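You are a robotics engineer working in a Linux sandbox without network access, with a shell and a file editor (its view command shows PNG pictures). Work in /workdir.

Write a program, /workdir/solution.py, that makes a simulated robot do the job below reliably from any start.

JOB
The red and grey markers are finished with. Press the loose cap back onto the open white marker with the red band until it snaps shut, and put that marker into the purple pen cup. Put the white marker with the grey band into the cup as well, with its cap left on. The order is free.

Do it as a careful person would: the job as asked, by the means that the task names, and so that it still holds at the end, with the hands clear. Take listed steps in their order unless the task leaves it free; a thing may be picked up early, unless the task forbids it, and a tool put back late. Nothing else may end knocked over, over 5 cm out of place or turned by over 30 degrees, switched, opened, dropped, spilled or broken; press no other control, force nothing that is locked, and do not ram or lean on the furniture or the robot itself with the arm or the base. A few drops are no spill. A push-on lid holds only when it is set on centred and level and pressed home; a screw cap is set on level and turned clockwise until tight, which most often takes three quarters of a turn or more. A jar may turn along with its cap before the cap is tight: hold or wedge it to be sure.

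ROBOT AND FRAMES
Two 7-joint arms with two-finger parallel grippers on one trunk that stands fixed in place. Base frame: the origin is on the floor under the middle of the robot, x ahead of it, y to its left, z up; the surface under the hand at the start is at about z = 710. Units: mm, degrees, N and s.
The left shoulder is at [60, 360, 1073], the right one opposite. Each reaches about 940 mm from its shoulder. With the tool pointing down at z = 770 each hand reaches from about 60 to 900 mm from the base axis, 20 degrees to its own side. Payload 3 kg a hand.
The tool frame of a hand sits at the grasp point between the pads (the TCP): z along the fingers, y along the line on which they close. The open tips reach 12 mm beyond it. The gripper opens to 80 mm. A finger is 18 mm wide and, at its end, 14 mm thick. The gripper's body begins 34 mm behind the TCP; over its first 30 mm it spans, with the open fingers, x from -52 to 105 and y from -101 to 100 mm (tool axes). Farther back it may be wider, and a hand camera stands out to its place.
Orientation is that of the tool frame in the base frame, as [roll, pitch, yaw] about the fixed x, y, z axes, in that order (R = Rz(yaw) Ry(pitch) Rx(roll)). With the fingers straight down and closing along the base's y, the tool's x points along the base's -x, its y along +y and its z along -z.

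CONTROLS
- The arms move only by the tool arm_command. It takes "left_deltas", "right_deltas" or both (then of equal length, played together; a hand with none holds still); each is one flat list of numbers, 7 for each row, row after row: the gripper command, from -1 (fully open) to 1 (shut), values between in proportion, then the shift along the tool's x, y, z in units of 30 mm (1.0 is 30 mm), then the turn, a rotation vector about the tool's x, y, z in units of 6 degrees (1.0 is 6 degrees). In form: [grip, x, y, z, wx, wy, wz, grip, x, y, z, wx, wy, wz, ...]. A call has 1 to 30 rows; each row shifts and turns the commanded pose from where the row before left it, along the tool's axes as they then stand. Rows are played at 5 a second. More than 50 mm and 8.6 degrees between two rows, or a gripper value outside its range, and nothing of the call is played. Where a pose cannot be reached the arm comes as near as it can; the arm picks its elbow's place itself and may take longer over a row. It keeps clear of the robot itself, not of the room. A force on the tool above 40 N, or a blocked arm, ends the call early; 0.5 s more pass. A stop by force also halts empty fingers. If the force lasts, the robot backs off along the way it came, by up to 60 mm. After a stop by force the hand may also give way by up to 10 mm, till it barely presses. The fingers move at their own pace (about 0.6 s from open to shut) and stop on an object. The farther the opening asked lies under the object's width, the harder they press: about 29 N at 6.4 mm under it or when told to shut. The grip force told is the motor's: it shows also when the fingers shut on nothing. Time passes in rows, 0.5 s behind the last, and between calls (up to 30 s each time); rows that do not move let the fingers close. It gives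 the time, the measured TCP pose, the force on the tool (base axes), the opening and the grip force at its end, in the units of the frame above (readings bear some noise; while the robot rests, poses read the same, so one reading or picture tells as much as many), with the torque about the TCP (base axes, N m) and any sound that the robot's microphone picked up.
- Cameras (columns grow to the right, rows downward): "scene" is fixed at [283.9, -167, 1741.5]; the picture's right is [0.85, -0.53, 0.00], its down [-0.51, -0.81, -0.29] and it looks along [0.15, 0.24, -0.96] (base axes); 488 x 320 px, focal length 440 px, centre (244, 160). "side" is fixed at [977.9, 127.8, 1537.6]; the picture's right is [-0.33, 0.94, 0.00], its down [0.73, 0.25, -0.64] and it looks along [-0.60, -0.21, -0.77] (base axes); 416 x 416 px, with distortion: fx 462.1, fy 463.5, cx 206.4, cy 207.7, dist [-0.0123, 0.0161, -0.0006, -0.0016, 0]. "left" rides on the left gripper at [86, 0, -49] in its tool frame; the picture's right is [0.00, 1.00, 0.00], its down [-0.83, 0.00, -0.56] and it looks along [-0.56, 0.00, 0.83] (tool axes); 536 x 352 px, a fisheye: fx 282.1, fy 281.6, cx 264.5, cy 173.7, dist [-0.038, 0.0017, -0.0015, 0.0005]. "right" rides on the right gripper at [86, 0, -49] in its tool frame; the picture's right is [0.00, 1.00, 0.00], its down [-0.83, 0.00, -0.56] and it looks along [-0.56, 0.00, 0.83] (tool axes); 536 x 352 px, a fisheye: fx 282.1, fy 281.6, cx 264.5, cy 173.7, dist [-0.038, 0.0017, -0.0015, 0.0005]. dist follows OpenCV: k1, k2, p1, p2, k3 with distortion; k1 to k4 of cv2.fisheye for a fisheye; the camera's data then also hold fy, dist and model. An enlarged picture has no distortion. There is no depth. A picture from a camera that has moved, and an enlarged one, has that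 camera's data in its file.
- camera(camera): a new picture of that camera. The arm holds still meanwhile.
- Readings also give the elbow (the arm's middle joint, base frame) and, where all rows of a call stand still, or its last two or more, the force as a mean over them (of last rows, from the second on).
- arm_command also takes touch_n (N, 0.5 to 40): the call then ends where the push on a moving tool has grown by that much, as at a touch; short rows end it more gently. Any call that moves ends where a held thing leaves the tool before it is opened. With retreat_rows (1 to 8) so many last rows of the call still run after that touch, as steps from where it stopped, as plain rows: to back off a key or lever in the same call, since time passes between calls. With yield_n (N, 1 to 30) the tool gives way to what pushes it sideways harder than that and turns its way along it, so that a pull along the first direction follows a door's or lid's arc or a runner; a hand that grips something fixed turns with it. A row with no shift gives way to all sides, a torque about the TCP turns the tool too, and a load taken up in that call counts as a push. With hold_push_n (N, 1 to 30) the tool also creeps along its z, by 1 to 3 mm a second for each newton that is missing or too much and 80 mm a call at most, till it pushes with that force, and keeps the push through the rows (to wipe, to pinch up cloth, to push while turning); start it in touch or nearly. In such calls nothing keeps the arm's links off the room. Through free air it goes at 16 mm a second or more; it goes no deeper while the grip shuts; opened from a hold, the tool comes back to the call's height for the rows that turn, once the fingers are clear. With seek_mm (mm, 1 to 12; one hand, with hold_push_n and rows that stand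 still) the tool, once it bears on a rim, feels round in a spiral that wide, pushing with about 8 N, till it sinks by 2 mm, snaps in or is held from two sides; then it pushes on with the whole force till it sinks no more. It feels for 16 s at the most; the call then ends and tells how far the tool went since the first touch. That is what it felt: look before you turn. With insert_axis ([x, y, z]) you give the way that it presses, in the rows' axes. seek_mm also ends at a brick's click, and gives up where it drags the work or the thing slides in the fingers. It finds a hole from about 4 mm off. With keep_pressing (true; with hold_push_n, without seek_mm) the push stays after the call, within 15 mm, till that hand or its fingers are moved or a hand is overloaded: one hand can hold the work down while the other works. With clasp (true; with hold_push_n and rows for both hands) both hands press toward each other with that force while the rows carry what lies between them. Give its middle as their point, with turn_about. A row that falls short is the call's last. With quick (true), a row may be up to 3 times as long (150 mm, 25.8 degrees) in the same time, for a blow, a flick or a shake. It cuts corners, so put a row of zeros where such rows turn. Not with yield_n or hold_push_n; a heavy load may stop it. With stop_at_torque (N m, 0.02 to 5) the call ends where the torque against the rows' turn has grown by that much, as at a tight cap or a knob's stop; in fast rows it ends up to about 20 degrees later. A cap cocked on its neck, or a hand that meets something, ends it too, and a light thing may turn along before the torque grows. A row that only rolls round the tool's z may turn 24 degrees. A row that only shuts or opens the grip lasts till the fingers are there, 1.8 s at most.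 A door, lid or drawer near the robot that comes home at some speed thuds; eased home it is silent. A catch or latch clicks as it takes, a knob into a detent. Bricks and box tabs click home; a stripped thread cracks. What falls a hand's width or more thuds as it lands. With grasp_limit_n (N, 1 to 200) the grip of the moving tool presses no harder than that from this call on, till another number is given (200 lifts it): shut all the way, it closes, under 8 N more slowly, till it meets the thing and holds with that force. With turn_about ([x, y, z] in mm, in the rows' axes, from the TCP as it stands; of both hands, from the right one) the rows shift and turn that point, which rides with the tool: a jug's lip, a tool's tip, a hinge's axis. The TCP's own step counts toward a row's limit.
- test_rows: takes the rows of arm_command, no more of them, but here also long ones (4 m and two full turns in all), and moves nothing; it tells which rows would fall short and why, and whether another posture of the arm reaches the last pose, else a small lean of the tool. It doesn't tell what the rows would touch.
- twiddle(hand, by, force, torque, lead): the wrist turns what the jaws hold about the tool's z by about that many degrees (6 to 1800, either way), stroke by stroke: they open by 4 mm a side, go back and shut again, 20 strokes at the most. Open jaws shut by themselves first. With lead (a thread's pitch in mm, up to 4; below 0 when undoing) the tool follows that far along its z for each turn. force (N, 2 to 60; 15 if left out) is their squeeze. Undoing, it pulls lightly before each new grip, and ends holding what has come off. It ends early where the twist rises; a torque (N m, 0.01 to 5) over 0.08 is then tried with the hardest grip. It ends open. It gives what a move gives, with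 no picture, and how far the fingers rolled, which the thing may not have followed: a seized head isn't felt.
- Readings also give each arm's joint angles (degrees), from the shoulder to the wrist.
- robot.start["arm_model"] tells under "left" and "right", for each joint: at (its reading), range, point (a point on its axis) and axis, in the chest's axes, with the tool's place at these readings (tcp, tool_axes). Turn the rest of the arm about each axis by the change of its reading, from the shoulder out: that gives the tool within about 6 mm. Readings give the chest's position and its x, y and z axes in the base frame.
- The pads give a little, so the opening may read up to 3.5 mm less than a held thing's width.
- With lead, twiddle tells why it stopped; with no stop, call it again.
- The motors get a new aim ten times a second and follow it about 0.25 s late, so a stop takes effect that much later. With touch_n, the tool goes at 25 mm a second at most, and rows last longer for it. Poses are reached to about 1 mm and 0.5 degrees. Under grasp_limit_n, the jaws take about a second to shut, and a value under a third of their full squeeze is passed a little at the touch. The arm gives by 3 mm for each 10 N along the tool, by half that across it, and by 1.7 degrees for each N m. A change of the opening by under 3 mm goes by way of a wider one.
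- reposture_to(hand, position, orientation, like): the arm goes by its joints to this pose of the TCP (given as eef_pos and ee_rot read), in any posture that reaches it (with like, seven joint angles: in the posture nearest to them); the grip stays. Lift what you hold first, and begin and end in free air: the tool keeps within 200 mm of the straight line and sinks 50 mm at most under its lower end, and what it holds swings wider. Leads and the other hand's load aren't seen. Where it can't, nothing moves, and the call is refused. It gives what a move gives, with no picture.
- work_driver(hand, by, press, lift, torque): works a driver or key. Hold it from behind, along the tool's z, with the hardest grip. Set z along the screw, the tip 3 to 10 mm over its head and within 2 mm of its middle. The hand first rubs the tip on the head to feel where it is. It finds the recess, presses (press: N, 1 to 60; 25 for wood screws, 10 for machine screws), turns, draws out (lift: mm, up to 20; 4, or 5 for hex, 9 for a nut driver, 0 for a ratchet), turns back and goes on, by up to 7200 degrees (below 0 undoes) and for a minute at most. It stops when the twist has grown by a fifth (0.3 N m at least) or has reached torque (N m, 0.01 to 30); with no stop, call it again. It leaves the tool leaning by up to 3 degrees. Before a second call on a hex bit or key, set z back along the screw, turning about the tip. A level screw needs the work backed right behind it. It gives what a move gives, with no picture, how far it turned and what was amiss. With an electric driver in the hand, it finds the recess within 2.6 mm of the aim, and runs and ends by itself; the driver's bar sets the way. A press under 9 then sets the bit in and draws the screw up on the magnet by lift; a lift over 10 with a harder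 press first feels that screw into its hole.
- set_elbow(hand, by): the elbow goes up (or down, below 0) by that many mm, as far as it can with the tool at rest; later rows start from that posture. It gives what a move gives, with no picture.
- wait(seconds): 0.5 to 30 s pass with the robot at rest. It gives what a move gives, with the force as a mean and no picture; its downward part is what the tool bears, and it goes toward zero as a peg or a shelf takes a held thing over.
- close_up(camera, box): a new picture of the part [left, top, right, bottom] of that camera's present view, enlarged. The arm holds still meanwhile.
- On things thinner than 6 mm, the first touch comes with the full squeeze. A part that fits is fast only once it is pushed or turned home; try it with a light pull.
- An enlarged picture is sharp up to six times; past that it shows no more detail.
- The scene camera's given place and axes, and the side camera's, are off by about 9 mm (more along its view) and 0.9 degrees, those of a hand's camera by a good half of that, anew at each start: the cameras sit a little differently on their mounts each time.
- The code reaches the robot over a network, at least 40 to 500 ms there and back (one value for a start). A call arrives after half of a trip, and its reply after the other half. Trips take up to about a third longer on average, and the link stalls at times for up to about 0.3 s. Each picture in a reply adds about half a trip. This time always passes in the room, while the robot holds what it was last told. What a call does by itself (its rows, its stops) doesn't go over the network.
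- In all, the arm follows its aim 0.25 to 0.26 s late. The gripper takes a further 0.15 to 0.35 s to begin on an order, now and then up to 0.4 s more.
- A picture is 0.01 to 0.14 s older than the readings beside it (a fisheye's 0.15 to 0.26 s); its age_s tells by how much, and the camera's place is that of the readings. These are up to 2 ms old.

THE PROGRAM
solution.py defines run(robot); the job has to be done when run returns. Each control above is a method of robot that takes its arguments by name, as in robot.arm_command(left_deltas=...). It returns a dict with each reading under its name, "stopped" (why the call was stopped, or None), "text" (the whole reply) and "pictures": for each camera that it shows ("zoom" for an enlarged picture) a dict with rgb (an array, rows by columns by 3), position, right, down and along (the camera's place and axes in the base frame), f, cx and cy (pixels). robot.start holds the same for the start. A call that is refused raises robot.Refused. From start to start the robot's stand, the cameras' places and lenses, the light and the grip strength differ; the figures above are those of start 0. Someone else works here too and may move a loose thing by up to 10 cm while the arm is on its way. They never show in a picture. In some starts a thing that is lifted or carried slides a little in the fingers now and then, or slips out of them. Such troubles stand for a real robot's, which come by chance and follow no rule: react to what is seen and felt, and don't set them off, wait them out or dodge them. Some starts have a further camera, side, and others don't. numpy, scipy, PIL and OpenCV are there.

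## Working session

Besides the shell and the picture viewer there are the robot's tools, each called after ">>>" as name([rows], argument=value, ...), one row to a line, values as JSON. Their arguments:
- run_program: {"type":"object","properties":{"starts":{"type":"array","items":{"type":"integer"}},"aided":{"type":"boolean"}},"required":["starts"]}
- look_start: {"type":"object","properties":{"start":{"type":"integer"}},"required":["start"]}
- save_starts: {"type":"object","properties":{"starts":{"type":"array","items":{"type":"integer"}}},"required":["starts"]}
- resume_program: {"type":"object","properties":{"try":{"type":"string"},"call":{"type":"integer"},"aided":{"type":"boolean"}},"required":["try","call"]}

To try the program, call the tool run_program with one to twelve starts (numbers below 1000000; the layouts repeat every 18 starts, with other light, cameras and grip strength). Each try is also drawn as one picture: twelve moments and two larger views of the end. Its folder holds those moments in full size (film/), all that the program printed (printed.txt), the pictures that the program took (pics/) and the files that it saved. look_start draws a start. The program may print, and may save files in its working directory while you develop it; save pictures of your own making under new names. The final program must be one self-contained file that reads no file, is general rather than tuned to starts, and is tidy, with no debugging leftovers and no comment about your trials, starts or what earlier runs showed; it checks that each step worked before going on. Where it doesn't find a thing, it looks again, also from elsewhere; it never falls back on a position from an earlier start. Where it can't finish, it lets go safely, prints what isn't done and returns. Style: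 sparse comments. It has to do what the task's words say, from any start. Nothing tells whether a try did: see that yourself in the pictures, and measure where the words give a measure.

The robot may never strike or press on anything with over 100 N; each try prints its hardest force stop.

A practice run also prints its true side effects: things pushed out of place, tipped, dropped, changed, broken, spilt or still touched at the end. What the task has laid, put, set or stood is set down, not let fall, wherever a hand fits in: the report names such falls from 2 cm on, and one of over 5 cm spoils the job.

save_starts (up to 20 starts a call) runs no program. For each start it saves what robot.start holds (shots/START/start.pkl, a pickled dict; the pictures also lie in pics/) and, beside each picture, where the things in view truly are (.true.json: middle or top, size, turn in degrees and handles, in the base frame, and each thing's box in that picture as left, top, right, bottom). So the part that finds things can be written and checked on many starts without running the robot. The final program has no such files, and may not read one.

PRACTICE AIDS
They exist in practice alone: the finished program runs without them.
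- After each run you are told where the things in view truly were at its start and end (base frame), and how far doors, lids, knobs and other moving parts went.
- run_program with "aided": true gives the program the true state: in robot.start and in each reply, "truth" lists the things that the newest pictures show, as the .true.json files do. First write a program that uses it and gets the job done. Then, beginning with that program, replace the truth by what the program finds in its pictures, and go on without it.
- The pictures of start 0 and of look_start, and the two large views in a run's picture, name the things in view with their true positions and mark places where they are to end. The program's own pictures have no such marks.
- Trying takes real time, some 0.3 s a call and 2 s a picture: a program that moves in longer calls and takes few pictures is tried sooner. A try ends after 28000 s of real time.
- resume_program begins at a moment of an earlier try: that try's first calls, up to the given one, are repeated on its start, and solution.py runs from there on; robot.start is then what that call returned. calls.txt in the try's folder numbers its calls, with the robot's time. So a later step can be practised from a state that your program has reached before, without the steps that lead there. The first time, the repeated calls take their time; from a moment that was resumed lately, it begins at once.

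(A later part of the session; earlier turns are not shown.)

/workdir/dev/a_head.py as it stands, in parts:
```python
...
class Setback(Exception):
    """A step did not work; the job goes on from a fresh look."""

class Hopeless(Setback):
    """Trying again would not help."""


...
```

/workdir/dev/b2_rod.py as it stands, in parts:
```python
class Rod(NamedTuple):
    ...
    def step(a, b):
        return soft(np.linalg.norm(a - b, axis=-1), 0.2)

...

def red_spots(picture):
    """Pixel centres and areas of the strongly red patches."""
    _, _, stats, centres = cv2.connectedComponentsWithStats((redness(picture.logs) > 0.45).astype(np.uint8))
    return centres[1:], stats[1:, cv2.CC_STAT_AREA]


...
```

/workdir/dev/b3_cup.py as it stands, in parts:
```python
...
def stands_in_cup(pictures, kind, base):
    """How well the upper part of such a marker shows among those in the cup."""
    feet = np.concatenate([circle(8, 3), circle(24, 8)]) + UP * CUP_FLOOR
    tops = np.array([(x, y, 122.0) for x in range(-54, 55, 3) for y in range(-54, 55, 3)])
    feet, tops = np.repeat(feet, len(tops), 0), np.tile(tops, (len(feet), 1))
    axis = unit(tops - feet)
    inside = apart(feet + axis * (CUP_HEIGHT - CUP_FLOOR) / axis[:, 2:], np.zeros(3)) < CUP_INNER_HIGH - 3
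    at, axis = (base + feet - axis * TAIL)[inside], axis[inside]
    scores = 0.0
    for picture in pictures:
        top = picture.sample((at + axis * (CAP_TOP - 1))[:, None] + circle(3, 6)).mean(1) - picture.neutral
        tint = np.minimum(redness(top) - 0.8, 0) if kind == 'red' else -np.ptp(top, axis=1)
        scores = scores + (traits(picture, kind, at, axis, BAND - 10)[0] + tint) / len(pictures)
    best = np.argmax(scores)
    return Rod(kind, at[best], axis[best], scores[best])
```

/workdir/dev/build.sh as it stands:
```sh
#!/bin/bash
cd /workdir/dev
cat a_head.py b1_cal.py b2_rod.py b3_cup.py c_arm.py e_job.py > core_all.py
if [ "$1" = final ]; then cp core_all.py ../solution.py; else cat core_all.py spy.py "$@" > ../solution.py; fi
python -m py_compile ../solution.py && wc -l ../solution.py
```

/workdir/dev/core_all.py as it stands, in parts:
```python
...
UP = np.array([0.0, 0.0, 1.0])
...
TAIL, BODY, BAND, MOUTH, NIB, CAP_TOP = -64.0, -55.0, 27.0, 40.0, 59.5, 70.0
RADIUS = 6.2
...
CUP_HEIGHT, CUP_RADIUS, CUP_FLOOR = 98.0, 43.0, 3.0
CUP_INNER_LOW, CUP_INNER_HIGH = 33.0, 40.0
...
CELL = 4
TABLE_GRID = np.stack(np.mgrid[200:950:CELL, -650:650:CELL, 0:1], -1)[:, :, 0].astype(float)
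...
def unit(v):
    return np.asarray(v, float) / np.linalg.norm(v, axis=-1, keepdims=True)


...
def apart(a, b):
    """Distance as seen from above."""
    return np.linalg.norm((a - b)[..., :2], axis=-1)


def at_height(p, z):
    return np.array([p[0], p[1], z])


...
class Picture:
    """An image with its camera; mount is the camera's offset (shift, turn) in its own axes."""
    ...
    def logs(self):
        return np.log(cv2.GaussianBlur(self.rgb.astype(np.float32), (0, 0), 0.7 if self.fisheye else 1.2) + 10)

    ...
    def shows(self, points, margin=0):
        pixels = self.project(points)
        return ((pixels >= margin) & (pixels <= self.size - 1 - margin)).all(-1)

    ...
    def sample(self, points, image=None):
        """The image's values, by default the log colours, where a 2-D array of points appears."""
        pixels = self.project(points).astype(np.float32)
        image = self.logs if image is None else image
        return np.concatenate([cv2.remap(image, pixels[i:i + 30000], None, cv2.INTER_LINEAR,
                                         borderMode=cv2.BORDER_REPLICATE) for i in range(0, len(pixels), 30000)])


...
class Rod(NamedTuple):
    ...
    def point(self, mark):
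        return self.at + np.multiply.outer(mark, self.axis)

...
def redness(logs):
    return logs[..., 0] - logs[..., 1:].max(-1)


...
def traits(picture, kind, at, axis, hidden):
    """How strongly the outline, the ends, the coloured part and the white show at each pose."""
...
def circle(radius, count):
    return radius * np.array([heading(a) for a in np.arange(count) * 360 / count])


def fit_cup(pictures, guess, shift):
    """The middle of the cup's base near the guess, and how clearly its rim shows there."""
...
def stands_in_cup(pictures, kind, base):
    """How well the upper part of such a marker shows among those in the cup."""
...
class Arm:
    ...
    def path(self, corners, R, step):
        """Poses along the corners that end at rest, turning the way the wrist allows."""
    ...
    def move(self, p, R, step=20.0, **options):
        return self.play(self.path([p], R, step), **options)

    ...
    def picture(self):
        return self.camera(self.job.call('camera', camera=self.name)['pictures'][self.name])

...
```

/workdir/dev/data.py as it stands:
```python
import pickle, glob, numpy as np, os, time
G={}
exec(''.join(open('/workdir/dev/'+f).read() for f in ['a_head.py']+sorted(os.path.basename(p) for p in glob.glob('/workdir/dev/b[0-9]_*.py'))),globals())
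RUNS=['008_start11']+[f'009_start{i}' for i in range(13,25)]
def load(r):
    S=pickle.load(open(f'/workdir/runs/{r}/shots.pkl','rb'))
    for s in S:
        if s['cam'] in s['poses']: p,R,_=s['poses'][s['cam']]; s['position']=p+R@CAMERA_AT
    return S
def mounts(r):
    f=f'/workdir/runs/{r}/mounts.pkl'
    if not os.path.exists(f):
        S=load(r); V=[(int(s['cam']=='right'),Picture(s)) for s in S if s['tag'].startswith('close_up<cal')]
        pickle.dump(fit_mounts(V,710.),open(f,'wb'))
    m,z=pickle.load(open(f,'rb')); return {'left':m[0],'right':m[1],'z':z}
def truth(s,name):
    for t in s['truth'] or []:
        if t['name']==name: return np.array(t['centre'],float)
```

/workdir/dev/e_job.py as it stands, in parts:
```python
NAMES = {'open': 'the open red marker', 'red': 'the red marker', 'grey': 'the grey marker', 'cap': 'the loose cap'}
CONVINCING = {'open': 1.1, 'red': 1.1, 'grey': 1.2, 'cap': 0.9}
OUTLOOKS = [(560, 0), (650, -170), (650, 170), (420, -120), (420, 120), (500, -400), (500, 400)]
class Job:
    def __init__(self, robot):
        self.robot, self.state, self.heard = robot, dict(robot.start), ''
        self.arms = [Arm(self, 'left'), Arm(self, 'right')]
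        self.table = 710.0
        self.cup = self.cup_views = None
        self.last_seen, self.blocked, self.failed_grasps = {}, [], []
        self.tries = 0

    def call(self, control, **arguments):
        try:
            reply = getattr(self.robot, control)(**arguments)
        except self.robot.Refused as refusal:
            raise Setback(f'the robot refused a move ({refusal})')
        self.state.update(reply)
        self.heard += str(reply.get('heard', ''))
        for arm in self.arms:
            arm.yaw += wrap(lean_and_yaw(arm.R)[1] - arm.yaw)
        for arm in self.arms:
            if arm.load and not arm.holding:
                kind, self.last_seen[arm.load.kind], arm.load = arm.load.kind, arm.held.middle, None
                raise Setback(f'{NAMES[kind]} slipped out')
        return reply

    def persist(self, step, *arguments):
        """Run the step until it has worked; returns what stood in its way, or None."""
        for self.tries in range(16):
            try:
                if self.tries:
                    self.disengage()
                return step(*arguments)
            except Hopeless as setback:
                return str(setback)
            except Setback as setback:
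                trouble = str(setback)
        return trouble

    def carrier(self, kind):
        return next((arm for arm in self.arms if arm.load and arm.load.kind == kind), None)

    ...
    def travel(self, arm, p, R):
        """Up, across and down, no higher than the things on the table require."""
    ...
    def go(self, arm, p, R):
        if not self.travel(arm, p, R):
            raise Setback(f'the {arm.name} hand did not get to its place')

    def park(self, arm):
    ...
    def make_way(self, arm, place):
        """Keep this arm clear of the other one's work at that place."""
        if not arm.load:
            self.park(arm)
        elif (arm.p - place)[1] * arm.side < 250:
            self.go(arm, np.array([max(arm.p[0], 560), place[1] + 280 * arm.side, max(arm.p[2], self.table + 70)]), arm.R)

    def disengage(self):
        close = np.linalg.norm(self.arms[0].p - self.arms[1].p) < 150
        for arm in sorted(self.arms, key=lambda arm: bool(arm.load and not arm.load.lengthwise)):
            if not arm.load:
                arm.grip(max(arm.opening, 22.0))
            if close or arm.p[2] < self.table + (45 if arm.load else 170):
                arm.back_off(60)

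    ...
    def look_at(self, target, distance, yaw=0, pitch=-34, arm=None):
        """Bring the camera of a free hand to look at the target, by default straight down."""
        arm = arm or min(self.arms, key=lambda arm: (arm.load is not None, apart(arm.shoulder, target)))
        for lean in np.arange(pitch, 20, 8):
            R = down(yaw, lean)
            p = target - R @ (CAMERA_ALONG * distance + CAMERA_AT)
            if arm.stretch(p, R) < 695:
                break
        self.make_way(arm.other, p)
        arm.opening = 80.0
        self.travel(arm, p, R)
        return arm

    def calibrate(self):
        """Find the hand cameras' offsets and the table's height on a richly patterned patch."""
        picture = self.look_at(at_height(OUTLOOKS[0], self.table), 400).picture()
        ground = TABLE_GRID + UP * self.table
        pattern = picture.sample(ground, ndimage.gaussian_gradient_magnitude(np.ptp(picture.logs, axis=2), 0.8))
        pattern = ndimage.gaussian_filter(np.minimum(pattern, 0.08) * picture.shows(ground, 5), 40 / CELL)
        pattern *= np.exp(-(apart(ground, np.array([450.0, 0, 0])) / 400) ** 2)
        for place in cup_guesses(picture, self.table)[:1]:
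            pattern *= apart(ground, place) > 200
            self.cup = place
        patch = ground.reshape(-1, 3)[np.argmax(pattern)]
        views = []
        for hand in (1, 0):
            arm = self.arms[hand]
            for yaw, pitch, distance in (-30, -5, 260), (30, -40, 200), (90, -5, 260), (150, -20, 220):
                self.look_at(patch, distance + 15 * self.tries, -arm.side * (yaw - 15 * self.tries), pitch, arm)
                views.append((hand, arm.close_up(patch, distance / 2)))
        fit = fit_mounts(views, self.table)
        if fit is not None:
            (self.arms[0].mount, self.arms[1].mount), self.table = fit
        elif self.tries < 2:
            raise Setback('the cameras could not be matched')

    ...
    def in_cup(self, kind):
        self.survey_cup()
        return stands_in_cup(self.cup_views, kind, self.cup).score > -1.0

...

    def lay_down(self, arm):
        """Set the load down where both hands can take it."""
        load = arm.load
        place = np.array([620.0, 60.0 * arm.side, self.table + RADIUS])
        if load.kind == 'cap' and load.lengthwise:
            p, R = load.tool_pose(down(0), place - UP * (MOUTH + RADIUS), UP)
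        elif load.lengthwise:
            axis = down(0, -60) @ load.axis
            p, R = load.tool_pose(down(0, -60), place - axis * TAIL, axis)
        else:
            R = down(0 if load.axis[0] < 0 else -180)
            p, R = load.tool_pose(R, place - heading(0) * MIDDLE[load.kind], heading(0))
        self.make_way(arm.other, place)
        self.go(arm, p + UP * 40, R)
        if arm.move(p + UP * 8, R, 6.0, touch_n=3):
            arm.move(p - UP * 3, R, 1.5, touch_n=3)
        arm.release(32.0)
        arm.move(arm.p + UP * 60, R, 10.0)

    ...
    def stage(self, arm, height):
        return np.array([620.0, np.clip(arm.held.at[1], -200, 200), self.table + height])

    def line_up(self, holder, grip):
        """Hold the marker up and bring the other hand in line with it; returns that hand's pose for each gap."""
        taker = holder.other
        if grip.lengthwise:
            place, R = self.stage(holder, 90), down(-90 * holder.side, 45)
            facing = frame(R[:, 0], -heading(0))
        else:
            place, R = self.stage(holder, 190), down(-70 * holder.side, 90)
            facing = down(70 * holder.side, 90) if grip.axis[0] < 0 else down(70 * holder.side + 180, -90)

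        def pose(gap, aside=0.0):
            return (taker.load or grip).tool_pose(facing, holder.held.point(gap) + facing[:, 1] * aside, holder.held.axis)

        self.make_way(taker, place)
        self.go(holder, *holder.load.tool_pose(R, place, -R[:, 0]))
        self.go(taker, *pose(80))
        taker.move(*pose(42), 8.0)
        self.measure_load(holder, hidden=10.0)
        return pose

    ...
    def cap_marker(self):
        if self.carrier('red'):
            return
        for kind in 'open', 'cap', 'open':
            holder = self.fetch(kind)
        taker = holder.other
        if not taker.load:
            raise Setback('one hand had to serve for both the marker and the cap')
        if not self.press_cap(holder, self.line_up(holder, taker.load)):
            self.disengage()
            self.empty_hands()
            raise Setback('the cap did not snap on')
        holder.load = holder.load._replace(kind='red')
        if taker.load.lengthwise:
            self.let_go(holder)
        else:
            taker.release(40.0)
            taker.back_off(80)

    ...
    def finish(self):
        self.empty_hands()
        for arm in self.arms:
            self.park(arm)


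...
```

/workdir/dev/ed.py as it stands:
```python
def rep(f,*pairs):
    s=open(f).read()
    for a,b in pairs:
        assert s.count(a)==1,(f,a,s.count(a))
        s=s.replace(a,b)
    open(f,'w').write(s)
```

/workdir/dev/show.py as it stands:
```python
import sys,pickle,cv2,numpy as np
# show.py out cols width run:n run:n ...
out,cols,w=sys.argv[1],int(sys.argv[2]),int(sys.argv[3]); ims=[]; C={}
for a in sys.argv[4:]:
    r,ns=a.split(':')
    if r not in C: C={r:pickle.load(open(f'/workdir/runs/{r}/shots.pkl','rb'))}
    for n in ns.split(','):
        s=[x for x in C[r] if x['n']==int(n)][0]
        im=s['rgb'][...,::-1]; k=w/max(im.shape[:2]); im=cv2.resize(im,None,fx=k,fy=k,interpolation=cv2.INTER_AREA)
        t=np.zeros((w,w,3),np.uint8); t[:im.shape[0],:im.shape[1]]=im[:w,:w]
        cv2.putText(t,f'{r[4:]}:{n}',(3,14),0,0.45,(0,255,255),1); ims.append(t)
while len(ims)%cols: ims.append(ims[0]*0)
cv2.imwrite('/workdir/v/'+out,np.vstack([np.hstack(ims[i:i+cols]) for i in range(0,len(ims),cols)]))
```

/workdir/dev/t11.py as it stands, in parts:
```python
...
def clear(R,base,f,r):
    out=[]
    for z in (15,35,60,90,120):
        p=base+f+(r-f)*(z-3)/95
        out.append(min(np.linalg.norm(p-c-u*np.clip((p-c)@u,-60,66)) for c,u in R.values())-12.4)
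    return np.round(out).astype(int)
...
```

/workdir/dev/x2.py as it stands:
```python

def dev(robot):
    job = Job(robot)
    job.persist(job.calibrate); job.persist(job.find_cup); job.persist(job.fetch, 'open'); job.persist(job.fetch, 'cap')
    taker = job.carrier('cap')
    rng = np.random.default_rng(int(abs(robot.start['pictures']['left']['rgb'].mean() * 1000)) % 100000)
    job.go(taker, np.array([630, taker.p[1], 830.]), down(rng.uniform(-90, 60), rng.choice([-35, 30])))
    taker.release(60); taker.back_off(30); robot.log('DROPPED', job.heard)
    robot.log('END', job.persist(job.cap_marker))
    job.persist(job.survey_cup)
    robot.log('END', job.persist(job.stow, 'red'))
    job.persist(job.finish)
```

View /workdir/v/a.png

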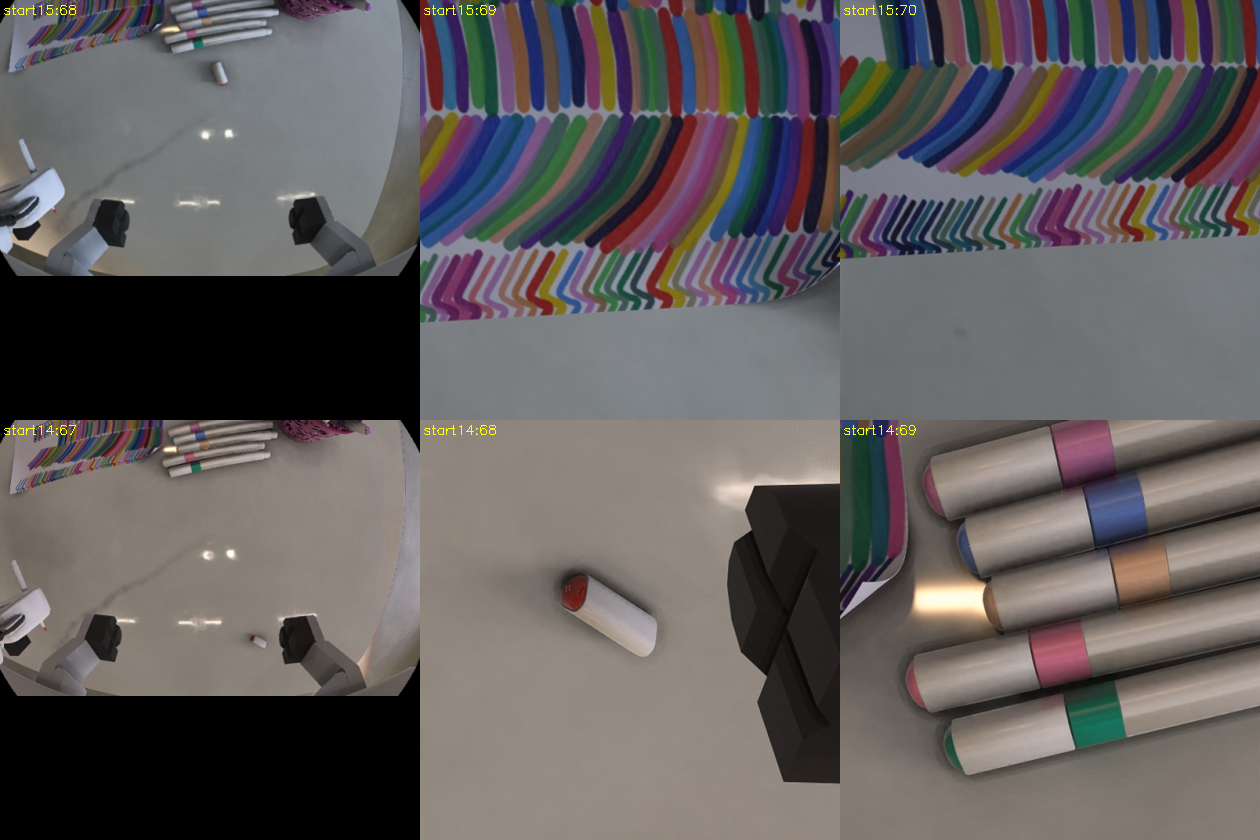

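```bash
cd /workdir/dev; cat > t15.py <<'E'
from data import *
import sys
from multiprocessing import Pool
def job(r):
    S=load(r); groups=[]; out=[]
    for s in S:
        if s['tag'].startswith('close_up<survey_cup'):
            if groups and s['n']-groups[-1][-1]['n']<=3: groups[-1].append(s)
            else: groups.append([s])
    for g in groups:
        V=[Picture(s,s['mount']) for s in g]; cup=fit_cup(V,g[0]['cup'],8.)[0]
        line=f"{r} n{g[0]['n']}"
        for kind,name in (('red','red marker'),('grey','grey marker')):
            t=[truth(s,name) for s in g]; t=[x for x in t if x is not None]
            inside=bool(t) and t[0][2]>760 and apart(t[0],cup)<45
            rod=stands_in_cup(V,kind,cup)
            line+=f" | {kind} in={int(inside)} {rod.score:.2f} top{np.round(rod.point(CAP_TOP)-cup).astype(int).tolist()}"+(f" e{np.linalg.norm(rod.middle-t[0]):.0f}" if inside else '')
        out.append(line)
    return out
if __name__=='__main__':
    runs=[os.path.basename(d) for a in sys.argv[1:] for d in sorted(glob.glob('/workdir/runs/'+a+'*'))]
    for o in Pool(4).map(job,runs): print('\n'.join(o))
E
nproc; python t15.py 012 013 016_start14
```

```text
2
012_start18 n32 | red in=0 0.33 top[17, -36, 132] | grey in=0 0.63 top[-25, -40, 117]
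012_start18 n130 | red in=1 0.77 top[-18, 25, 137] e5 | grey in=0 0.64 top[3, -36, 130]
012_start18 n187 | red in=1 0.78 top[-25, 25, 137] e5 | grey in=1 0.68 top[15, 32, 136] e3
013_start13 n28 | red in=0 0.34 top[17, -36, 132] | grey in=0 0.63 top[2, -35, 130]
013_start13 n126 | red in=1 0.70 top[11, 38, 135] e4 | grey in=0 0.61 top[-23, -40, 118]
013_start13 n185 | red in=1 0.70 top[18, 32, 136] e4 | grey in=1 0.65 top[-16, 44, 127] e6
013_start16 n26 | red in=0 0.34 top[17, -36, 132] | grey in=0 0.64 top[8, -35, 128]
013_start16 n177 | red in=1 0.81 top[-41, 2, 129] e4 | grey in=0 0.64 top[8, -35, 128]
013_start16 n234 | red in=1 0.82 top[-38, 5, 135] e5 | grey in=1 0.74 top[0, 27, 137] e1
013_start17 n27 | red in=0 0.28 top[17, -36, 132] | grey in=0 0.62 top[8, -35, 128]
013_start17 n108 | red in=1 0.68 top[13, 34, 136] e5 | grey in=0 0.62 top[-16, -40, 125]
013_start17 n167 | red in=1 0.71 top[11, 35, 136] e5 | grey in=1 0.61 top[-20, -40, 119] e33
013_start21 n27 | red in=0 0.26 top[17, -36, 132] | grey in=0 0.61 top[-25, -40, 117]
013_start21 n160 | red in=1 0.70 top[13, 37, 136] e4 | grey in=0 0.59 top[-19, -38, 128]
013_start21 n215 | red in=1 0.70 top[11, 38, 135] e5 | grey in=1 0.76 top[-15, 25, 137] e3
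013_start23 n26 | red in=0 0.33 top[17, -36, 132] | grey in=0 0.61 top[3, -36, 130]
013_start23 n216 | red in=1 0.79 top[8, 21, 137] e3 | grey in=0 0.60 top[29, -38, 129]
013_start23 n272 | red in=1 0.72 top[8, 21, 137] e2 | grey in=1 0.65 top[-15, 25, 137] e5
013_start24 n28 | red in=0 0.30 top[17, -36, 132] | grey in=0 0.64 top[8, -35, 128]
013_start24 n112 | red in=1 0.67 top[15, 38, 135] e4 | grey in=0 0.65 top[34, -32, 127]
013_start24 n167 | red in=1 0.66 top[15, 35, 136] e3 | grey in=1 0.69 top[-18, 28, 137] e3
016_start14 n102 | red in=0 0.29 top[17, -36, 132] | grey in=0 0.62 top[10, -35, 129]
016_start14 n142 | red in=1 0.73 top[13, 34, 136] e3 | grey in=0 0.61 top[28, -37, 125]
```

```bash
cd /workdir; python dev/show.py a.png 4 320 013_start17:108,167,169,175 013_start13:126,185,187,193 013_start23:216,272,274,280
```

```text
(no output)
```

View /workdir/v/a.png

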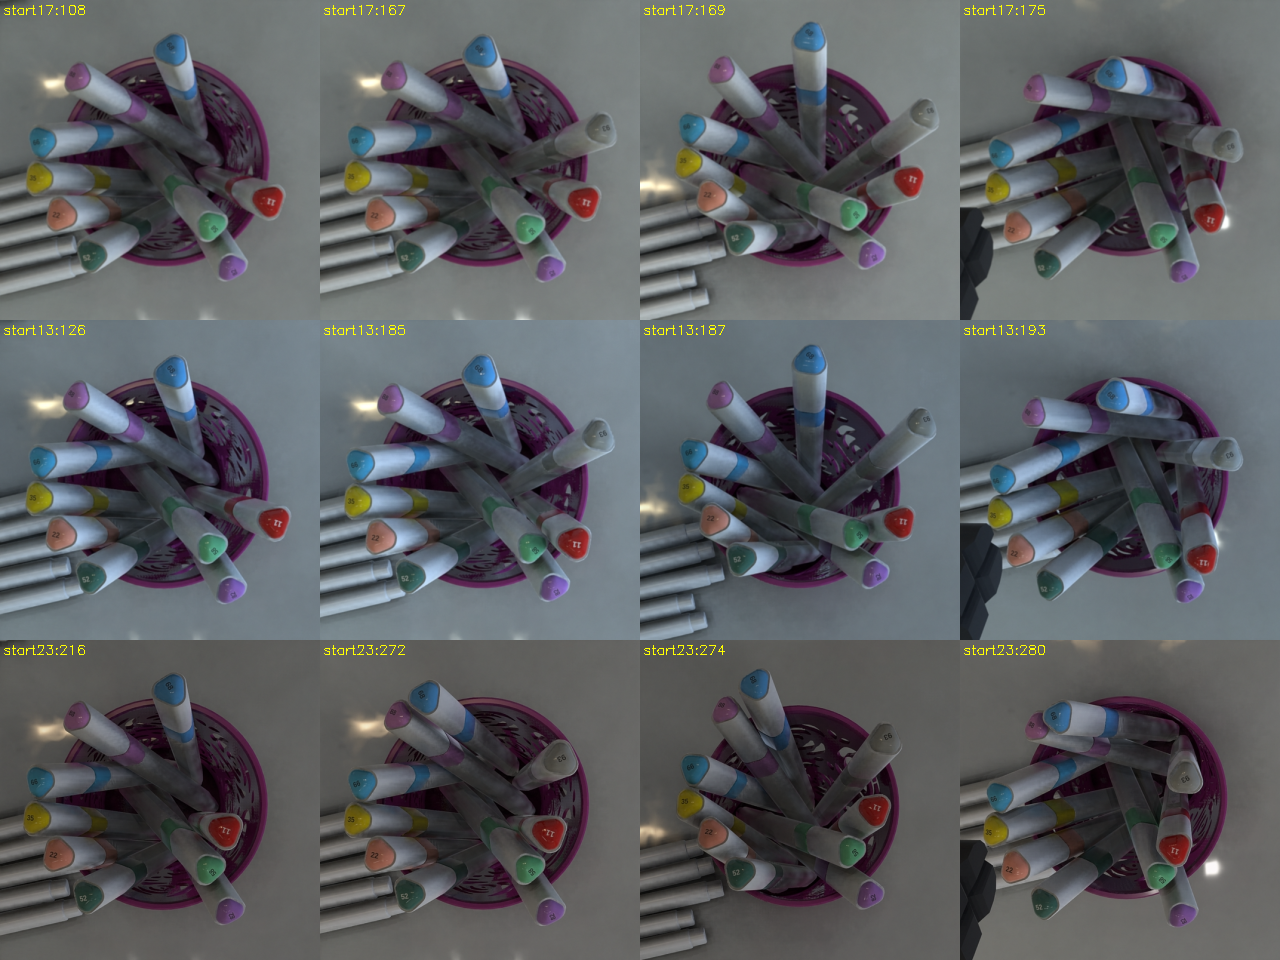

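```bash
cd /workdir/dev; cat > t16.py <<'E'
from data import *
import sys
from multiprocessing import Pool
def poses():
    feet = np.concatenate([circle(8, 3), circle(24, 8)]) + UP * CUP_FLOOR
    tops = np.array([(x, y, 122.0) for x in range(-54, 55, 3) for y in range(-54, 55, 3)])
    feet, tops = np.repeat(feet, len(tops), 0), np.tile(tops, (len(feet), 1))
    axis = unit(tops - feet)
    inside = apart(feet + axis * (CUP_HEIGHT - CUP_FLOOR) / axis[:, 2:], np.zeros(3)) < CUP_INNER_HIGH - 3
    return (feet - axis * TAIL)[inside], axis[inside]
def feats(V,base):
    at,axis=poses(); at=at+base; F=[]
    for p in V:
        out=traits(p,'grey',at,axis,BAND-10)[0]
        top=p.sample((at+axis*(CAP_TOP-1))[:,None]+circle(3,6)).mean(1)-p.neutral
        marks=np.array([BAND+3,BAND+9,MOUTH+5,MOUTH+15,CAP_TOP-6,CAP_TOP-1])
        l=p.sample(at[:,None]+axis[:,None]*marks[:,None])-p.neutral
        F.append([out,np.ptp(top,axis=1),np.ptp(l,axis=2).mean(1),np.ptp(l,axis=2).max(1),np.minimum(redness(top)-0.8,0)])
    return np.mean(F,0)
def job(r):
    S=load(r); groups=[]; out=[]
    for s in S:
        if s['tag'].startswith('close_up<survey_cup'):
            if groups and s['n']-groups[-1][-1]['n']<=3: groups[-1].append(s)
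            else: groups.append([s])
    for g in groups:
        V=[Picture(s,s['mount']) for s in g]; cup=fit_cup(V,g[0]['cup'],8.)[0]
        t=[truth(s,'grey marker') for s in g]; t=[x for x in t if x is not None]
        inside=bool(t) and t[0][2]>760 and apart(t[0],cup)<45
        out.append((r,g[0]['n'],feats(V,cup),t[0]-cup if inside else None))
    return out
if __name__=='__main__':
    runs=[os.path.basename(d) for a in sys.argv[1:] for d in sorted(glob.glob('/workdir/runs/'+a+'*'))]
    pickle.dump(Pool(2).map(job,runs),open('/tmp/f16.pkl','wb'))
E
python t16.py 012 013 016_start14
cat > t17.py <<'E'
from t16 import *
at,axis=poses()
for run in pickle.load(open('/tmp/f16.pkl','rb')):
    for k,(r,n,F,t) in enumerate(run):
        line=f'{r} {n:3d} in={int(t is not None)}'
        B=run[max(k-1,0)][2]
        for name,f in (('mean',lambda F:F[0]-2*F[2]),('max',lambda F:F[0]-F[3]),('max2',lambda F:F[0]-2*F[3]),('top3',lambda F:F[0]-3*F[1])):
            s=f(F); b=s.argmax(); line+=f' | {name} {s[b]:.2f}'+(f' e{np.linalg.norm(at[b]-t):2.0f}' if t is not None else '    ')
        s=np.minimum(F[0]-F[3],(F[0]-F[3])-(B[0]-B[3])); b=s.argmax(); line+=f' | diff {s[b]:.2f}'+(f' e{np.linalg.norm(at[b]-t):.0f}' if t is not None else '')
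        print(line)
E
python t17.py
```

```text
012_start18  32 in=0 | mean 0.55     | max 0.49     | max2 0.35     | top3 0.57     | diff 0.00
012_start18 130 in=0 | mean 0.53     | max 0.50     | max2 0.39     | top3 0.55     | diff 0.36
012_start18 187 in=1 | mean 0.62 e 3 | max 0.62 e 3 | max2 0.54 e 3 | top3 0.63 e 3 | diff 0.62 e3
013_start13  28 in=0 | mean 0.52     | max 0.50     | max2 0.31     | top3 0.57     | diff 0.00
013_start13 126 in=0 | mean 0.46     | max 0.52     | max2 0.38     | top3 0.55     | diff 0.31
013_start13 185 in=1 | mean 0.59 e 6 | max 0.59 e 6 | max2 0.50 e 6 | top3 0.59 e 6 | diff 0.59 e6
013_start16  26 in=0 | mean 0.58     | max 0.55     | max2 0.35     | top3 0.58     | diff 0.00
013_start16 177 in=0 | mean 0.57     | max 0.56     | max2 0.40     | top3 0.58     | diff 0.49
013_start16 234 in=1 | mean 0.68 e 1 | max 0.68 e 1 | max2 0.55 e 1 | top3 0.61 e24 | diff 0.68 e1
013_start17  27 in=0 | mean 0.52     | max 0.48     | max2 0.38     | top3 0.57     | diff 0.00
013_start17 108 in=0 | mean 0.47     | max 0.51     | max2 0.35     | top3 0.59     | diff 0.30
013_start17 167 in=1 | mean 0.57 e16 | max 0.58 e16 | max2 0.50 e16 | top3 0.58 e35 | diff 0.58 e16
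013_start21  27 in=0 | mean 0.51     | max 0.46     | max2 0.28     | top3 0.58     | diff 0.00
013_start21 160 in=0 | mean 0.47     | max 0.44     | max2 0.37     | top3 0.55     | diff 0.31
013_start21 215 in=1 | mean 0.69 e 3 | max 0.70 e 3 | max2 0.63 e 3 | top3 0.74 e 3 | diff 0.68 e3
013_start23  26 in=0 | mean 0.52     | max 0.48     | max2 0.31     | top3 0.56     | diff 0.00
013_start23 216 in=0 | mean 0.50     | max 0.48     | max2 0.38     | top3 0.58     | diff 0.30
013_start23 272 in=1 | mean 0.60 e 5 | max 0.61 e 5 | max2 0.52 e 5 | top3 0.60 e 5 | diff 0.60 e5
013_start24  28 in=0 | mean 0.54     | max 0.59     | max2 0.41     | top3 0.57     | diff 0.00
013_start24 112 in=0 | mean 0.48     | max 0.49     | max2 0.36     | top3 0.57     | diff 0.32
013_start24 167 in=1 | mean 0.60 e 3 | max 0.60 e 3 | max2 0.50 e 3 | top3 0.67 e 3 | diff 0.60 e3
016_start14 102 in=0 | mean 0.54     | max 0.48     | max2 0.35     | top3 0.56     | diff 0.00
016_start14 142 in=0 | mean 0.53     | max 0.50     | max2 0.36     | top3 0.56     | diff 0.33
```

```bash
cd /workdir/dev; cat > t17.py <<'E'
from t16 import *
at,axis=poses()
D=pickle.load(open('/tmp/f16.pkl','rb'))
for w in (2,3,4,6):
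  for dw in (0,0.3,0.6):
    P,N=[],[]
    for run in D:
        for k,(r,n,F,t) in enumerate(run):
            B=run[max(k-1,0)][2]
            s=F[0]-w*F[3]+dw*np.clip(B[3]-F[3],0,0.3)
            (N if t is None else P).append(s.max())
    print(w,dw,'neg',np.round(sorted(N)[-4:],2),'pos',np.round(sorted(P),2))
E
python t17.py
```

```text
2 0 neg [0.38 0.39 0.4  0.41] pos [0.5  0.5  0.5  0.52 0.54 0.55 0.63]
2 0.3 neg [0.43 0.44 0.47 0.49] pos [0.59 0.59 0.59 0.61 0.63 0.64 0.72]
2 0.6 neg [0.49 0.51 0.55 0.58] pos [0.68 0.68 0.68 0.7  0.72 0.73 0.81]
3 0 neg [0.29 0.3  0.3  0.31] pos [0.4  0.41 0.41 0.43 0.44 0.45 0.56]
3 0.3 neg [0.34 0.36 0.37 0.38] pos [0.49 0.5  0.5  0.52 0.53 0.54 0.65]
3 0.6 neg [0.42 0.43 0.43 0.46] pos [0.58 0.59 0.59 0.61 0.62 0.63 0.74]
4 0 neg [0.19 0.2  0.21 0.24] pos [0.28 0.31 0.35 0.36 0.37 0.38 0.48]
4 0.3 neg [0.23 0.28 0.28 0.3 ] pos [0.37 0.4  0.44 0.45 0.46 0.47 0.57]
4 0.6 neg [0.28 0.34 0.36 0.36] pos [0.46 0.49 0.53 0.54 0.55 0.56 0.66]
6 0 neg [-0.02  0.01  0.05  0.1 ] pos [0.01 0.16 0.23 0.24 0.26 0.29 0.34]
6 0.3 neg [0.02 0.09 0.11 0.16] pos [0.1  0.25 0.32 0.33 0.35 0.38 0.43]
6 0.6 neg [0.06 0.18 0.18 0.22] pos [0.19 0.34 0.41 0.42 0.44 0.47 0.52]
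```

```bash
cd /workdir/dev && python - <<'E'
from ed import rep
rep('b3_cup.py',
("""        top = picture.sample((at + axis * (CAP_TOP - 1))[:, None] + circle(3, 6)).mean(1) - picture.neutral
        tint = np.minimum(redness(top) - 0.8, 0) if kind == 'red' else -np.ptp(top, axis=1)
""","""        if kind == 'red':
            top = picture.sample((at + axis * (CAP_TOP - 1))[:, None] + circle(3, 6)).mean(1)
            tint = np.minimum(redness(top - picture.neutral) - 0.8, 0)
        else:
            upper = picture.sample(at[:, None] + axis[:, None] * np.linspace(BAND + 3, CAP_TOP - 1, 6)[:, None])
            tint = -2.2 * np.ptp(upper - picture.neutral, axis=2).max(1)
"""))
rep('b2_rod.py',
("""def red_spots(picture):""","""def bare_table(picture, table):
    \"\"\"For each cell of the table's grid, the distance to the nearest thing that shows on it.\"\"\"
    ground = TABLE_GRID + UP * table
    edges = picture.sample(ground, ndimage.gaussian_gradient_magnitude(picture.logs, (0.8, 0.8, 0), axes=(0, 1)).max(2))
    return ndimage.distance_transform_edt((edges < 0.05) & picture.shows(ground)) * CELL


def red_spots(picture):""".replace("picture.logs, (0.8, 0.8, 0), axes=(0, 1)).max(2)","picture.logs.min(2), 0.8)")))
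rep('e_job.py',
("CONVINCING = {'open': 1.1, 'red': 1.1, 'grey': 1.2, 'cap': 0.9}","CONVINCING = {'open': 1.3, 'red': 1.2, 'grey': 1.2, 'cap': 1.3}"),
("self.cup = self.cup_views = None","self.cup = self.cup_views = self.bare = None"),
("""        for self.tries in range(16):
            try:
                if self.tries:
                    self.disengage()
                return step(*arguments)
            except Hopeless as setback:
                return str(setback)
            except Setback as setback:
                trouble = str(setback)
        return trouble
""","""        troubles = []
        for self.tries in range(16):
            try:
                if troubles:
                    self.disengage()
                if troubles[-2:] == troubles[-1:] * 2 != [] and 'slipped' not in troubles[-1]:
                    troubles.clear()
                    self.finish()
                return step(*arguments)
            except Hopeless as setback:
                return str(setback)
            except Setback as setback:
                troubles.append(str(setback))
        return troubles[-1]
"""),
("""        if not self.travel(arm, p, R):
            raise""","""        if not self.travel(arm, p, R):
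            arm.move(arm.p + UP * 30, arm.R)
            raise"""),
("""        arm.opening = 80.0
        self.travel(arm, p, R)
""","""        if not arm.load:
            arm.opening = 80.0
        self.travel(arm, p, R)
"""),
("""        ground = TABLE_GRID + UP * self.table
        pattern = picture""","""        self.bare = bare_table(picture, self.table)
        ground = TABLE_GRID + UP * self.table
        pattern = picture"""),
("stands_in_cup(self.cup_views, kind, self.cup).score > -1.0","stands_in_cup(self.cup_views, kind, self.cup).score > 0.42"),
("""    def lay_down(self, arm):
        \"\"\"Set the load down where both hands can take it.\"\"\"
        load = arm.load
        place = np.array([620.0, 60.0 * arm.side, self.table + RADIUS])
""","""    def bare_spot(self):
        \"\"\"A free place on the table that both hands reach well.\"\"\"
        others = [apart(TABLE_GRID, place) - 50 for kind, place in self.last_seen.items() if not self.carrier(kind)]
        room = np.min([self.bare, *others], axis=0)
        cost = np.linalg.norm((TABLE_GRID - [610, 0, 0]) * [3, 1, 0], axis=-1) - 6 * np.minimum(room, 85)
        return TABLE_GRID.reshape(-1, 3)[np.argmin(cost)]

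    def lay_down(self, arm):
        load = arm.load
        place = at_height(self.bare_spot(), self.table + RADIUS)
"""),
("self.stage(holder, 190)","self.stage(holder, 320)"),
("""        holder.load = holder.load._replace(kind='red')
""","""        holder.load = holder.load._replace(kind='red')
        self.last_seen.clear()
"""))
E
cat > t18.py <<'E'
from data import *
import cv2
ims=[]
for r in ('012_start18','016_start19','016_start14','013_start17'):
    s=load(r)[0]; p=Picture(s); b=bare_table(p,710.); g=TABLE_GRID+UP*710
    cost = np.linalg.norm((TABLE_GRID - [610, 0, 0]) * [3, 1, 0], axis=-1) - 6 * np.minimum(b, 85)
    i=np.unravel_index(cost.argmin(),cost.shape); print(r,TABLE_GRID[i],b[i])
    im=p.sample(g,p.rgb).copy(); im[b==0]=im[b==0]//2+[0,0,120]; cv2.circle(im,i[::-1],int(b[i]/4),(0,255,0),1)
    ims.append(cv2.resize(im[...,::-1],None,fx=1.8,fy=1.8))
cv2.imwrite('/workdir/v/a.png',np.vstack([np.hstack(ims[:2]),np.hstack(ims[2:])]))
E
python t18.py; python t15.py 013_start17 013_start24 013_start16
```

```text
012_start18 [604. 118.   0.] 84.8528137423857
016_start19 [596. 106.   0.] 85.0411665018772
016_start14 [600. 102.   0.] 84.8528137423857
013_start17 [600. 106.   0.] 85.0411665018772
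013_start17 n27 | red in=0 0.28 top[17, -36, 132] | grey in=0 0.36 top[20, 9, 135]
013_start17 n108 | red in=1 0.68 top[13, 34, 136] e5 | grey in=0 0.36 top[16, 10, 136]
013_start17 n167 | red in=1 0.71 top[11, 35, 136] e5 | grey in=1 0.50 top[-11, 44, 119] e16
013_start24 n28 | red in=0 0.30 top[17, -36, 132] | grey in=0 0.37 top[28, -24, 130]
013_start24 n112 | red in=1 0.67 top[15, 38, 135] e4 | grey in=0 0.33 top[-38, -25, 126]
013_start24 n167 | red in=1 0.66 top[15, 35, 136] e3 | grey in=1 0.48 top[-18, 28, 137] e3
013_start16 n26 | red in=0 0.34 top[17, -36, 132] | grey in=0 0.37 top[28, -27, 129]
013_start16 n177 | red in=1 0.81 top[-41, 2, 129] e4 | grey in=0 0.37 top[28, -27, 129]
013_start16 n234 | red in=1 0.82 top[-38, 5, 135] e5 | grey in=1 0.50 top[0, 27, 137] e1
```

View /workdir/v/a.png

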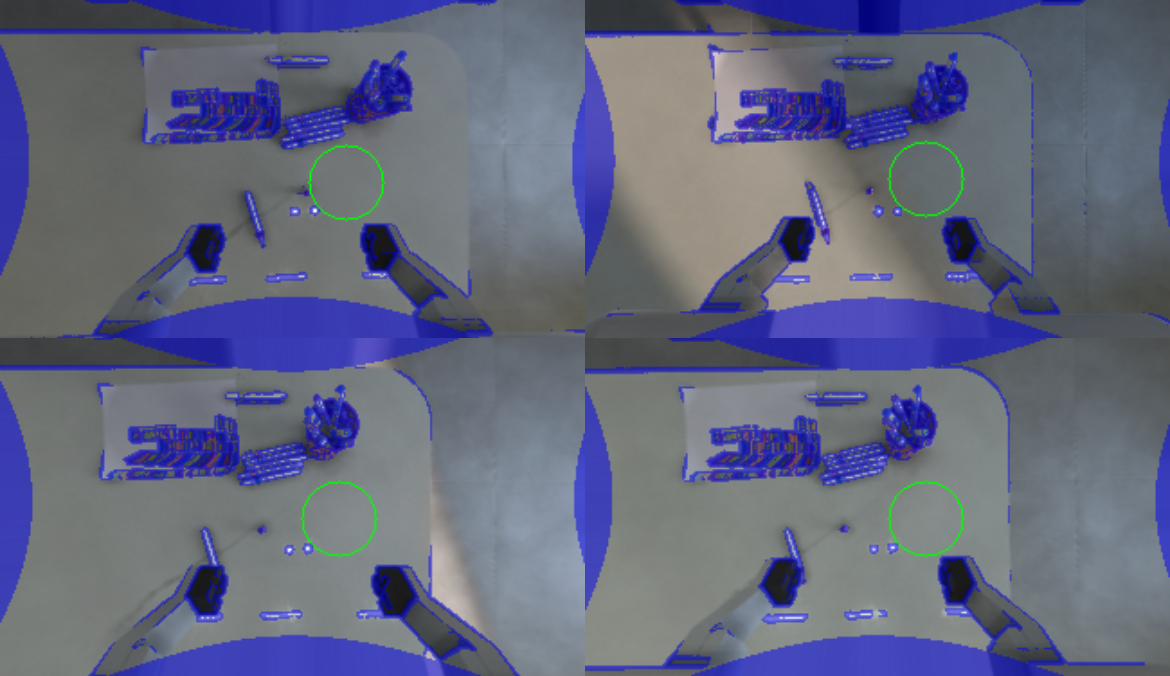

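```bash
cd /workdir/dev && python - <<'E'
from ed import rep
rep('a_head.py',
('''class Hopeless(Setback):''','''class Stuck(Setback):
    """An arm could not make its move."""


class Hopeless(Setback):'''))
rep('e_job.py',
("""        troubles = []
        for self.tries in range(16):
            try:
                if troubles:
                    self.disengage()
                if troubles[-2:] == troubles[-1:] * 2 != [] and 'slipped' not in troubles[-1]:
                    troubles.clear()
                    self.finish()
                return step(*arguments)
            except Hopeless as setback:
                return str(setback)
            except Setback as setback:
                troubles.append(str(setback))
        return troubles[-1]
""","""        stuck = 0
        for self.tries in range(16):
            try:
                if self.tries:
                    self.disengage()
                if stuck == 2:
                    self.finish()
                return step(*arguments)
            except Hopeless as setback:
                return str(setback)
            except Setback as setback:
                trouble, stuck = str(setback), stuck % 2 + 1 if isinstance(setback, Stuck) else 0
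        return trouble
"""),
("raise Setback(f'the robot refused","raise Stuck(f'the robot refused"),
("raise Setback(f'the {arm.name} hand did not","raise Stuck(f'the {arm.name} hand did not"),
("""    def bare_spot(self):
        \"\"\"A free place on the table that both hands reach well.\"\"\"
""","""    def bare_spot(self, radius):
        \"\"\"A free place on the table that both hands reach well.\"\"\"
"""),
("room = np.min([self.bare, *others], axis=0)","room = np.min([self.bare, apart(TABLE_GRID, self.cup) - 200 + radius, *others], axis=0)"),
("6 * np.minimum(room, 85)","6 * np.minimum(room, radius)"),
("self.bare_spot(), self.table","self.bare_spot(50 if load.kind == 'cap' else 85), self.table"))
rep('x2.py',("rng.choice([-35, 30])","rng.choice([-20, 30])"))
E
./build.sh x2.py
```

```text
1142 ../solution.py
```

>>> run_program(starts=[19,15,20,22], aided=true)

```text
start 19: the program ran to its end; ended at 334 s after 164 calls; force stops 0; side effects: none; picture: runs/017_start19/film.png
truly, at the start (base frame, mm): red marker middle [681.0, -131.0, 716.0], turned -127.0 degrees; pen cup middle [432.0, 111.0, 759.0], turned -90.0 degrees; grey marker middle [330.0, -34.0, 716.0], turned -92.0 degrees; lilac marker cap middle [465.0, 131.0, 820.0], turned -154.0 degrees; mint green marker cap middle [451.0, 123.0, 823.0], turned -139.0 degrees; pine green marker cap middle [463.0, 90.0, 826.0], turned 106.0 degrees; salmon marker cap middle [451.0, 80.0, 829.0], turned 79.0 degrees; light blue marker cap middle [397.0, 117.0, 831.0], turned 27.0 degrees; yellow marker cap middle [438.0, 72.0, 825.0], turned 84.0 degrees; turquoise marker cap middle [423.0, 74.0, 825.0], turned 101.0 degrees; pine green marker middle [456.0, 109.0, 775.0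], turned 106.0 degrees; orchid pink marker cap middle [403.0, 87.0, 819.0], turned 62.0 degrees; salmon marker middle [455.0, 94.0, 777.0], turned 79.0 degrees; lilac marker middle [443.0, 118.0, 772.0], turned -154.0 degrees; yellow marker middle [442.0, 93.0, 775.0], turned 84.0 degrees; mint green marker middle [435.0, 107.0, 774.0], turned -139.0 degrees
truly, at the end (base frame, mm): red marker middle [441.0, 138.0, 778.0], turned -109.0 degrees; pen cup middle [432.0, 111.0, 759.0], turned -90.0 degrees; grey marker middle [330.0, -34.0, 716.0], turned -92.0 degrees; red marker cap middle [444.0, 146.0, 831.0], turned -22.0 degrees; striped drawing middle [402.0, -227.0, 711.0]; lilac marker cap middle [465.0, 131.0, 820.0], turned -153.0 degrees; mint green marker cap middle [451.0, 123.0, 823.0], turned -139.0 degrees; light blue marker cap middle [397.0, 115.0, 831.0], turned 40.0 degrees
truly, parts that move: table drawer slides from 0 (shut) to 300 (open) mm: 0 at the start, 0 to 0 on the way, 0 at the end

start 15: the program ran to its end; ended at 694 s after 416 calls; force stops 0; side effects: none; picture: runs/017_start15/film.png
truly, at the start (base frame, mm): red marker middle [681.0, -131.0, 716.0], turned -127.0 degrees; pen cup middle [432.0, 111.0, 759.0], turned -90.0 degrees; grey marker middle [330.0, -34.0, 716.0], turned -92.0 degrees; lilac marker cap middle [465.0, 131.0, 820.0], turned -154.0 degrees; mint green marker cap middle [451.0, 123.0, 823.0], turned -139.0 degrees; pine green marker cap middle [463.0, 91.0, 826.0], turned 106.0 degrees; light blue marker cap middle [396.0, 117.0, 831.0], turned 27.0 degrees; salmon marker cap middle [451.0, 80.0, 829.0], turned 79.0 degrees; yellow marker cap middle [438.0,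 72.0, 825.0], turned 84.0 degrees; turquoise marker cap middle [423.0, 74.0, 825.0], turned 101.0 degrees; orchid pink marker cap middle [403.0, 87.0, 819.0], turned 62.0 degrees; pine green marker middle [456.0, 109.0, 775.0], turned 106.0 degrees; salmon marker middle [455.0, 94.0, 777.0], turned 79.0 degrees; lilac marker middle [443.0, 118.0, 772.0], turned -154.0 degrees; light blue marker middle [407.0, 123.0, 777.0], turned 27.0 degrees; mint green marker middle [435.0, 107.0, 774.0], turned -139.0 degrees
truly, at the end (base frame, mm): red marker middle [630.0, 119.0, 716.0], turned -180.0 degrees; pen cup middle [432.0, 111.0, 759.0], turned -90.0 degrees; grey marker middle [330.0, -34.0, 716.0], turned -92.0 degrees; striped drawing middle [402.0, -226.0, 711.0]; lilac marker cap middle [465.0, 131.0, 820.0], turned -154.0 degrees; mint green marker cap middle [451.0, 123.0, 823.0], turned -139.0 degrees; light blue marker cap middle [396.0, 117.0, 831.0], turned 27.0 degrees
truly, parts that move: table drawer slides from 0 (shut) to 300 (open) mm: 0 at the start, 0 to 0 on the way, 0 at the end

start 20: the program ran to its end; ended at 296 s after 170 calls; force stops 0; side effects: none; picture: runs/017_start20/film.png
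truly, at the start (base frame, mm): red marker middle [681.0, -181.0, 716.0], turned -127.0 degrees; pen cup middle [432.0, 61.0, 759.0], turned -90.0 degrees; grey marker middle [330.0, -84.0, 716.0], turned -92.0 degrees; lilac marker cap middle [465.0, 81.0, 820.0], turned -154.0 degrees; mint green marker cap middle [451.0, 73.0, 823.0], turned -139.0 degrees; pine green marker cap middle [463.0, 41.0, 826.0], turned 106.0 degrees; light blue marker cap middle [396.0, 67.0, 831.0], turned 27.0 degrees; salmon marker cap middle [451.0, 30.0, 829.0], turned 79.0 degrees; yellow marker cap middle [438.0, 22.0, 825.0], turned 84.0 degrees; turquoise marker cap middle [423.0, 24.0, 825.0], turned 101.0 degrees; orchid pink marker cap middle [403.0, 37.0, 819.0], turned 62.0 degrees; pine green marker middle [456.0, 59.0, 775.0], turned 106.0 degrees; lilac marker middle [443.0, 68.0, 772.0], turned -154.0 degrees; salmon marker middle [455.0, 44.0, 777.0], turned 79.0 degrees; light blue marker middle [407.0, 73.0, 777.0], turned 27.0 degrees; mint green marker middle [435.0, 57.0, 774.0], turned -139.0 degrees
truly, at the end (base frame, mm): red marker middle [441.0, 89.0, 778.0], turned -100.0 degrees; pen cup middle [432.0, 61.0, 759.0], turned -90.0 degrees; grey marker middle [330.0, -84.0, 716.0], turned -92.0 degrees; striped drawing middle [402.0, -276.0, 711.0]
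truly, parts that move: table drawer slides from 0 (shut) to 300 (open) mm: 0 at the start, 0 to 0 on the way, 0 at the end

start 22: the program ran to its end; ended at 304 s after 157 calls; force stops 0; side effects: none; picture: runs/017_start22/film.png
truly, at the start (base frame, mm): red marker middle [681.0, -131.0, 716.0], turned -127.0 degrees; pen cup middle [432.0, 111.0, 759.0], turned -90.0 degrees; grey marker middle [330.0, -34.0, 716.0], turned -92.0 degrees; lilac marker cap middle [465.0, 131.0, 820.0], turned -154.0 degrees; mint green marker cap middle [451.0, 123.0, 823.0], turned -139.0 degrees; pine green marker cap middle [463.0, 90.0, 826.0], turned 106.0 degrees; salmon marker cap middle [451.0, 80.0, 829.0], turned 79.0 degrees; yellow marker cap middle [438.0, 72.0, 825.0], turned 84.0 degrees; light blue marker cap middle [397.0, 117.0, 831.0], turned 27.0 degrees; turquoise marker cap middle [423.0, 74.0, 825.0], turned 101.0 degrees; orchid pink marker cap middle [403.0, 87.0, 819.0], turned 62.0 degrees; pine green marker middle [456.0, 109.0, 775.0], turned 106.0 degrees; salmon marker middle [455.0, 94.0, 777.0], turned 79.0 degrees; rose pink marker cap middle [503.0, -61.0, 716.0], turned 101.0 degrees; emerald green marker cap middle [517.0, -53.0, 716.0], turned 103.0 degrees; lilac marker middle [443.0, 118.0, 772.0], turned -154.0 degrees
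truly, at the end (base frame, mm): red marker middle [440.0, 137.0, 778.0], turned -104.0 degrees; pen cup middle [432.0, 111.0, 759.0], turned -90.0 degrees; grey marker middle [330.0, -34.0, 716.0], turned -92.0 degrees; red marker cap middle [443.0, 146.0, 831.0], turned -64.0 degrees; striped drawing middle [402.0, -227.0, 711.0]; lilac marker cap middle [465.0, 131.0, 820.0], turned -153.0 degrees; mint green marker cap middle [451.0, 123.0, 823.0], turned -139.0 degrees; light blue marker cap middle [397.0, 116.0, 831.0], turned 39.0 degrees
truly, parts that move: table drawer slides from 0 (shut) to 300 (open) mm: 0 at the start, 0 to 0 on the way, 0 at the end
```

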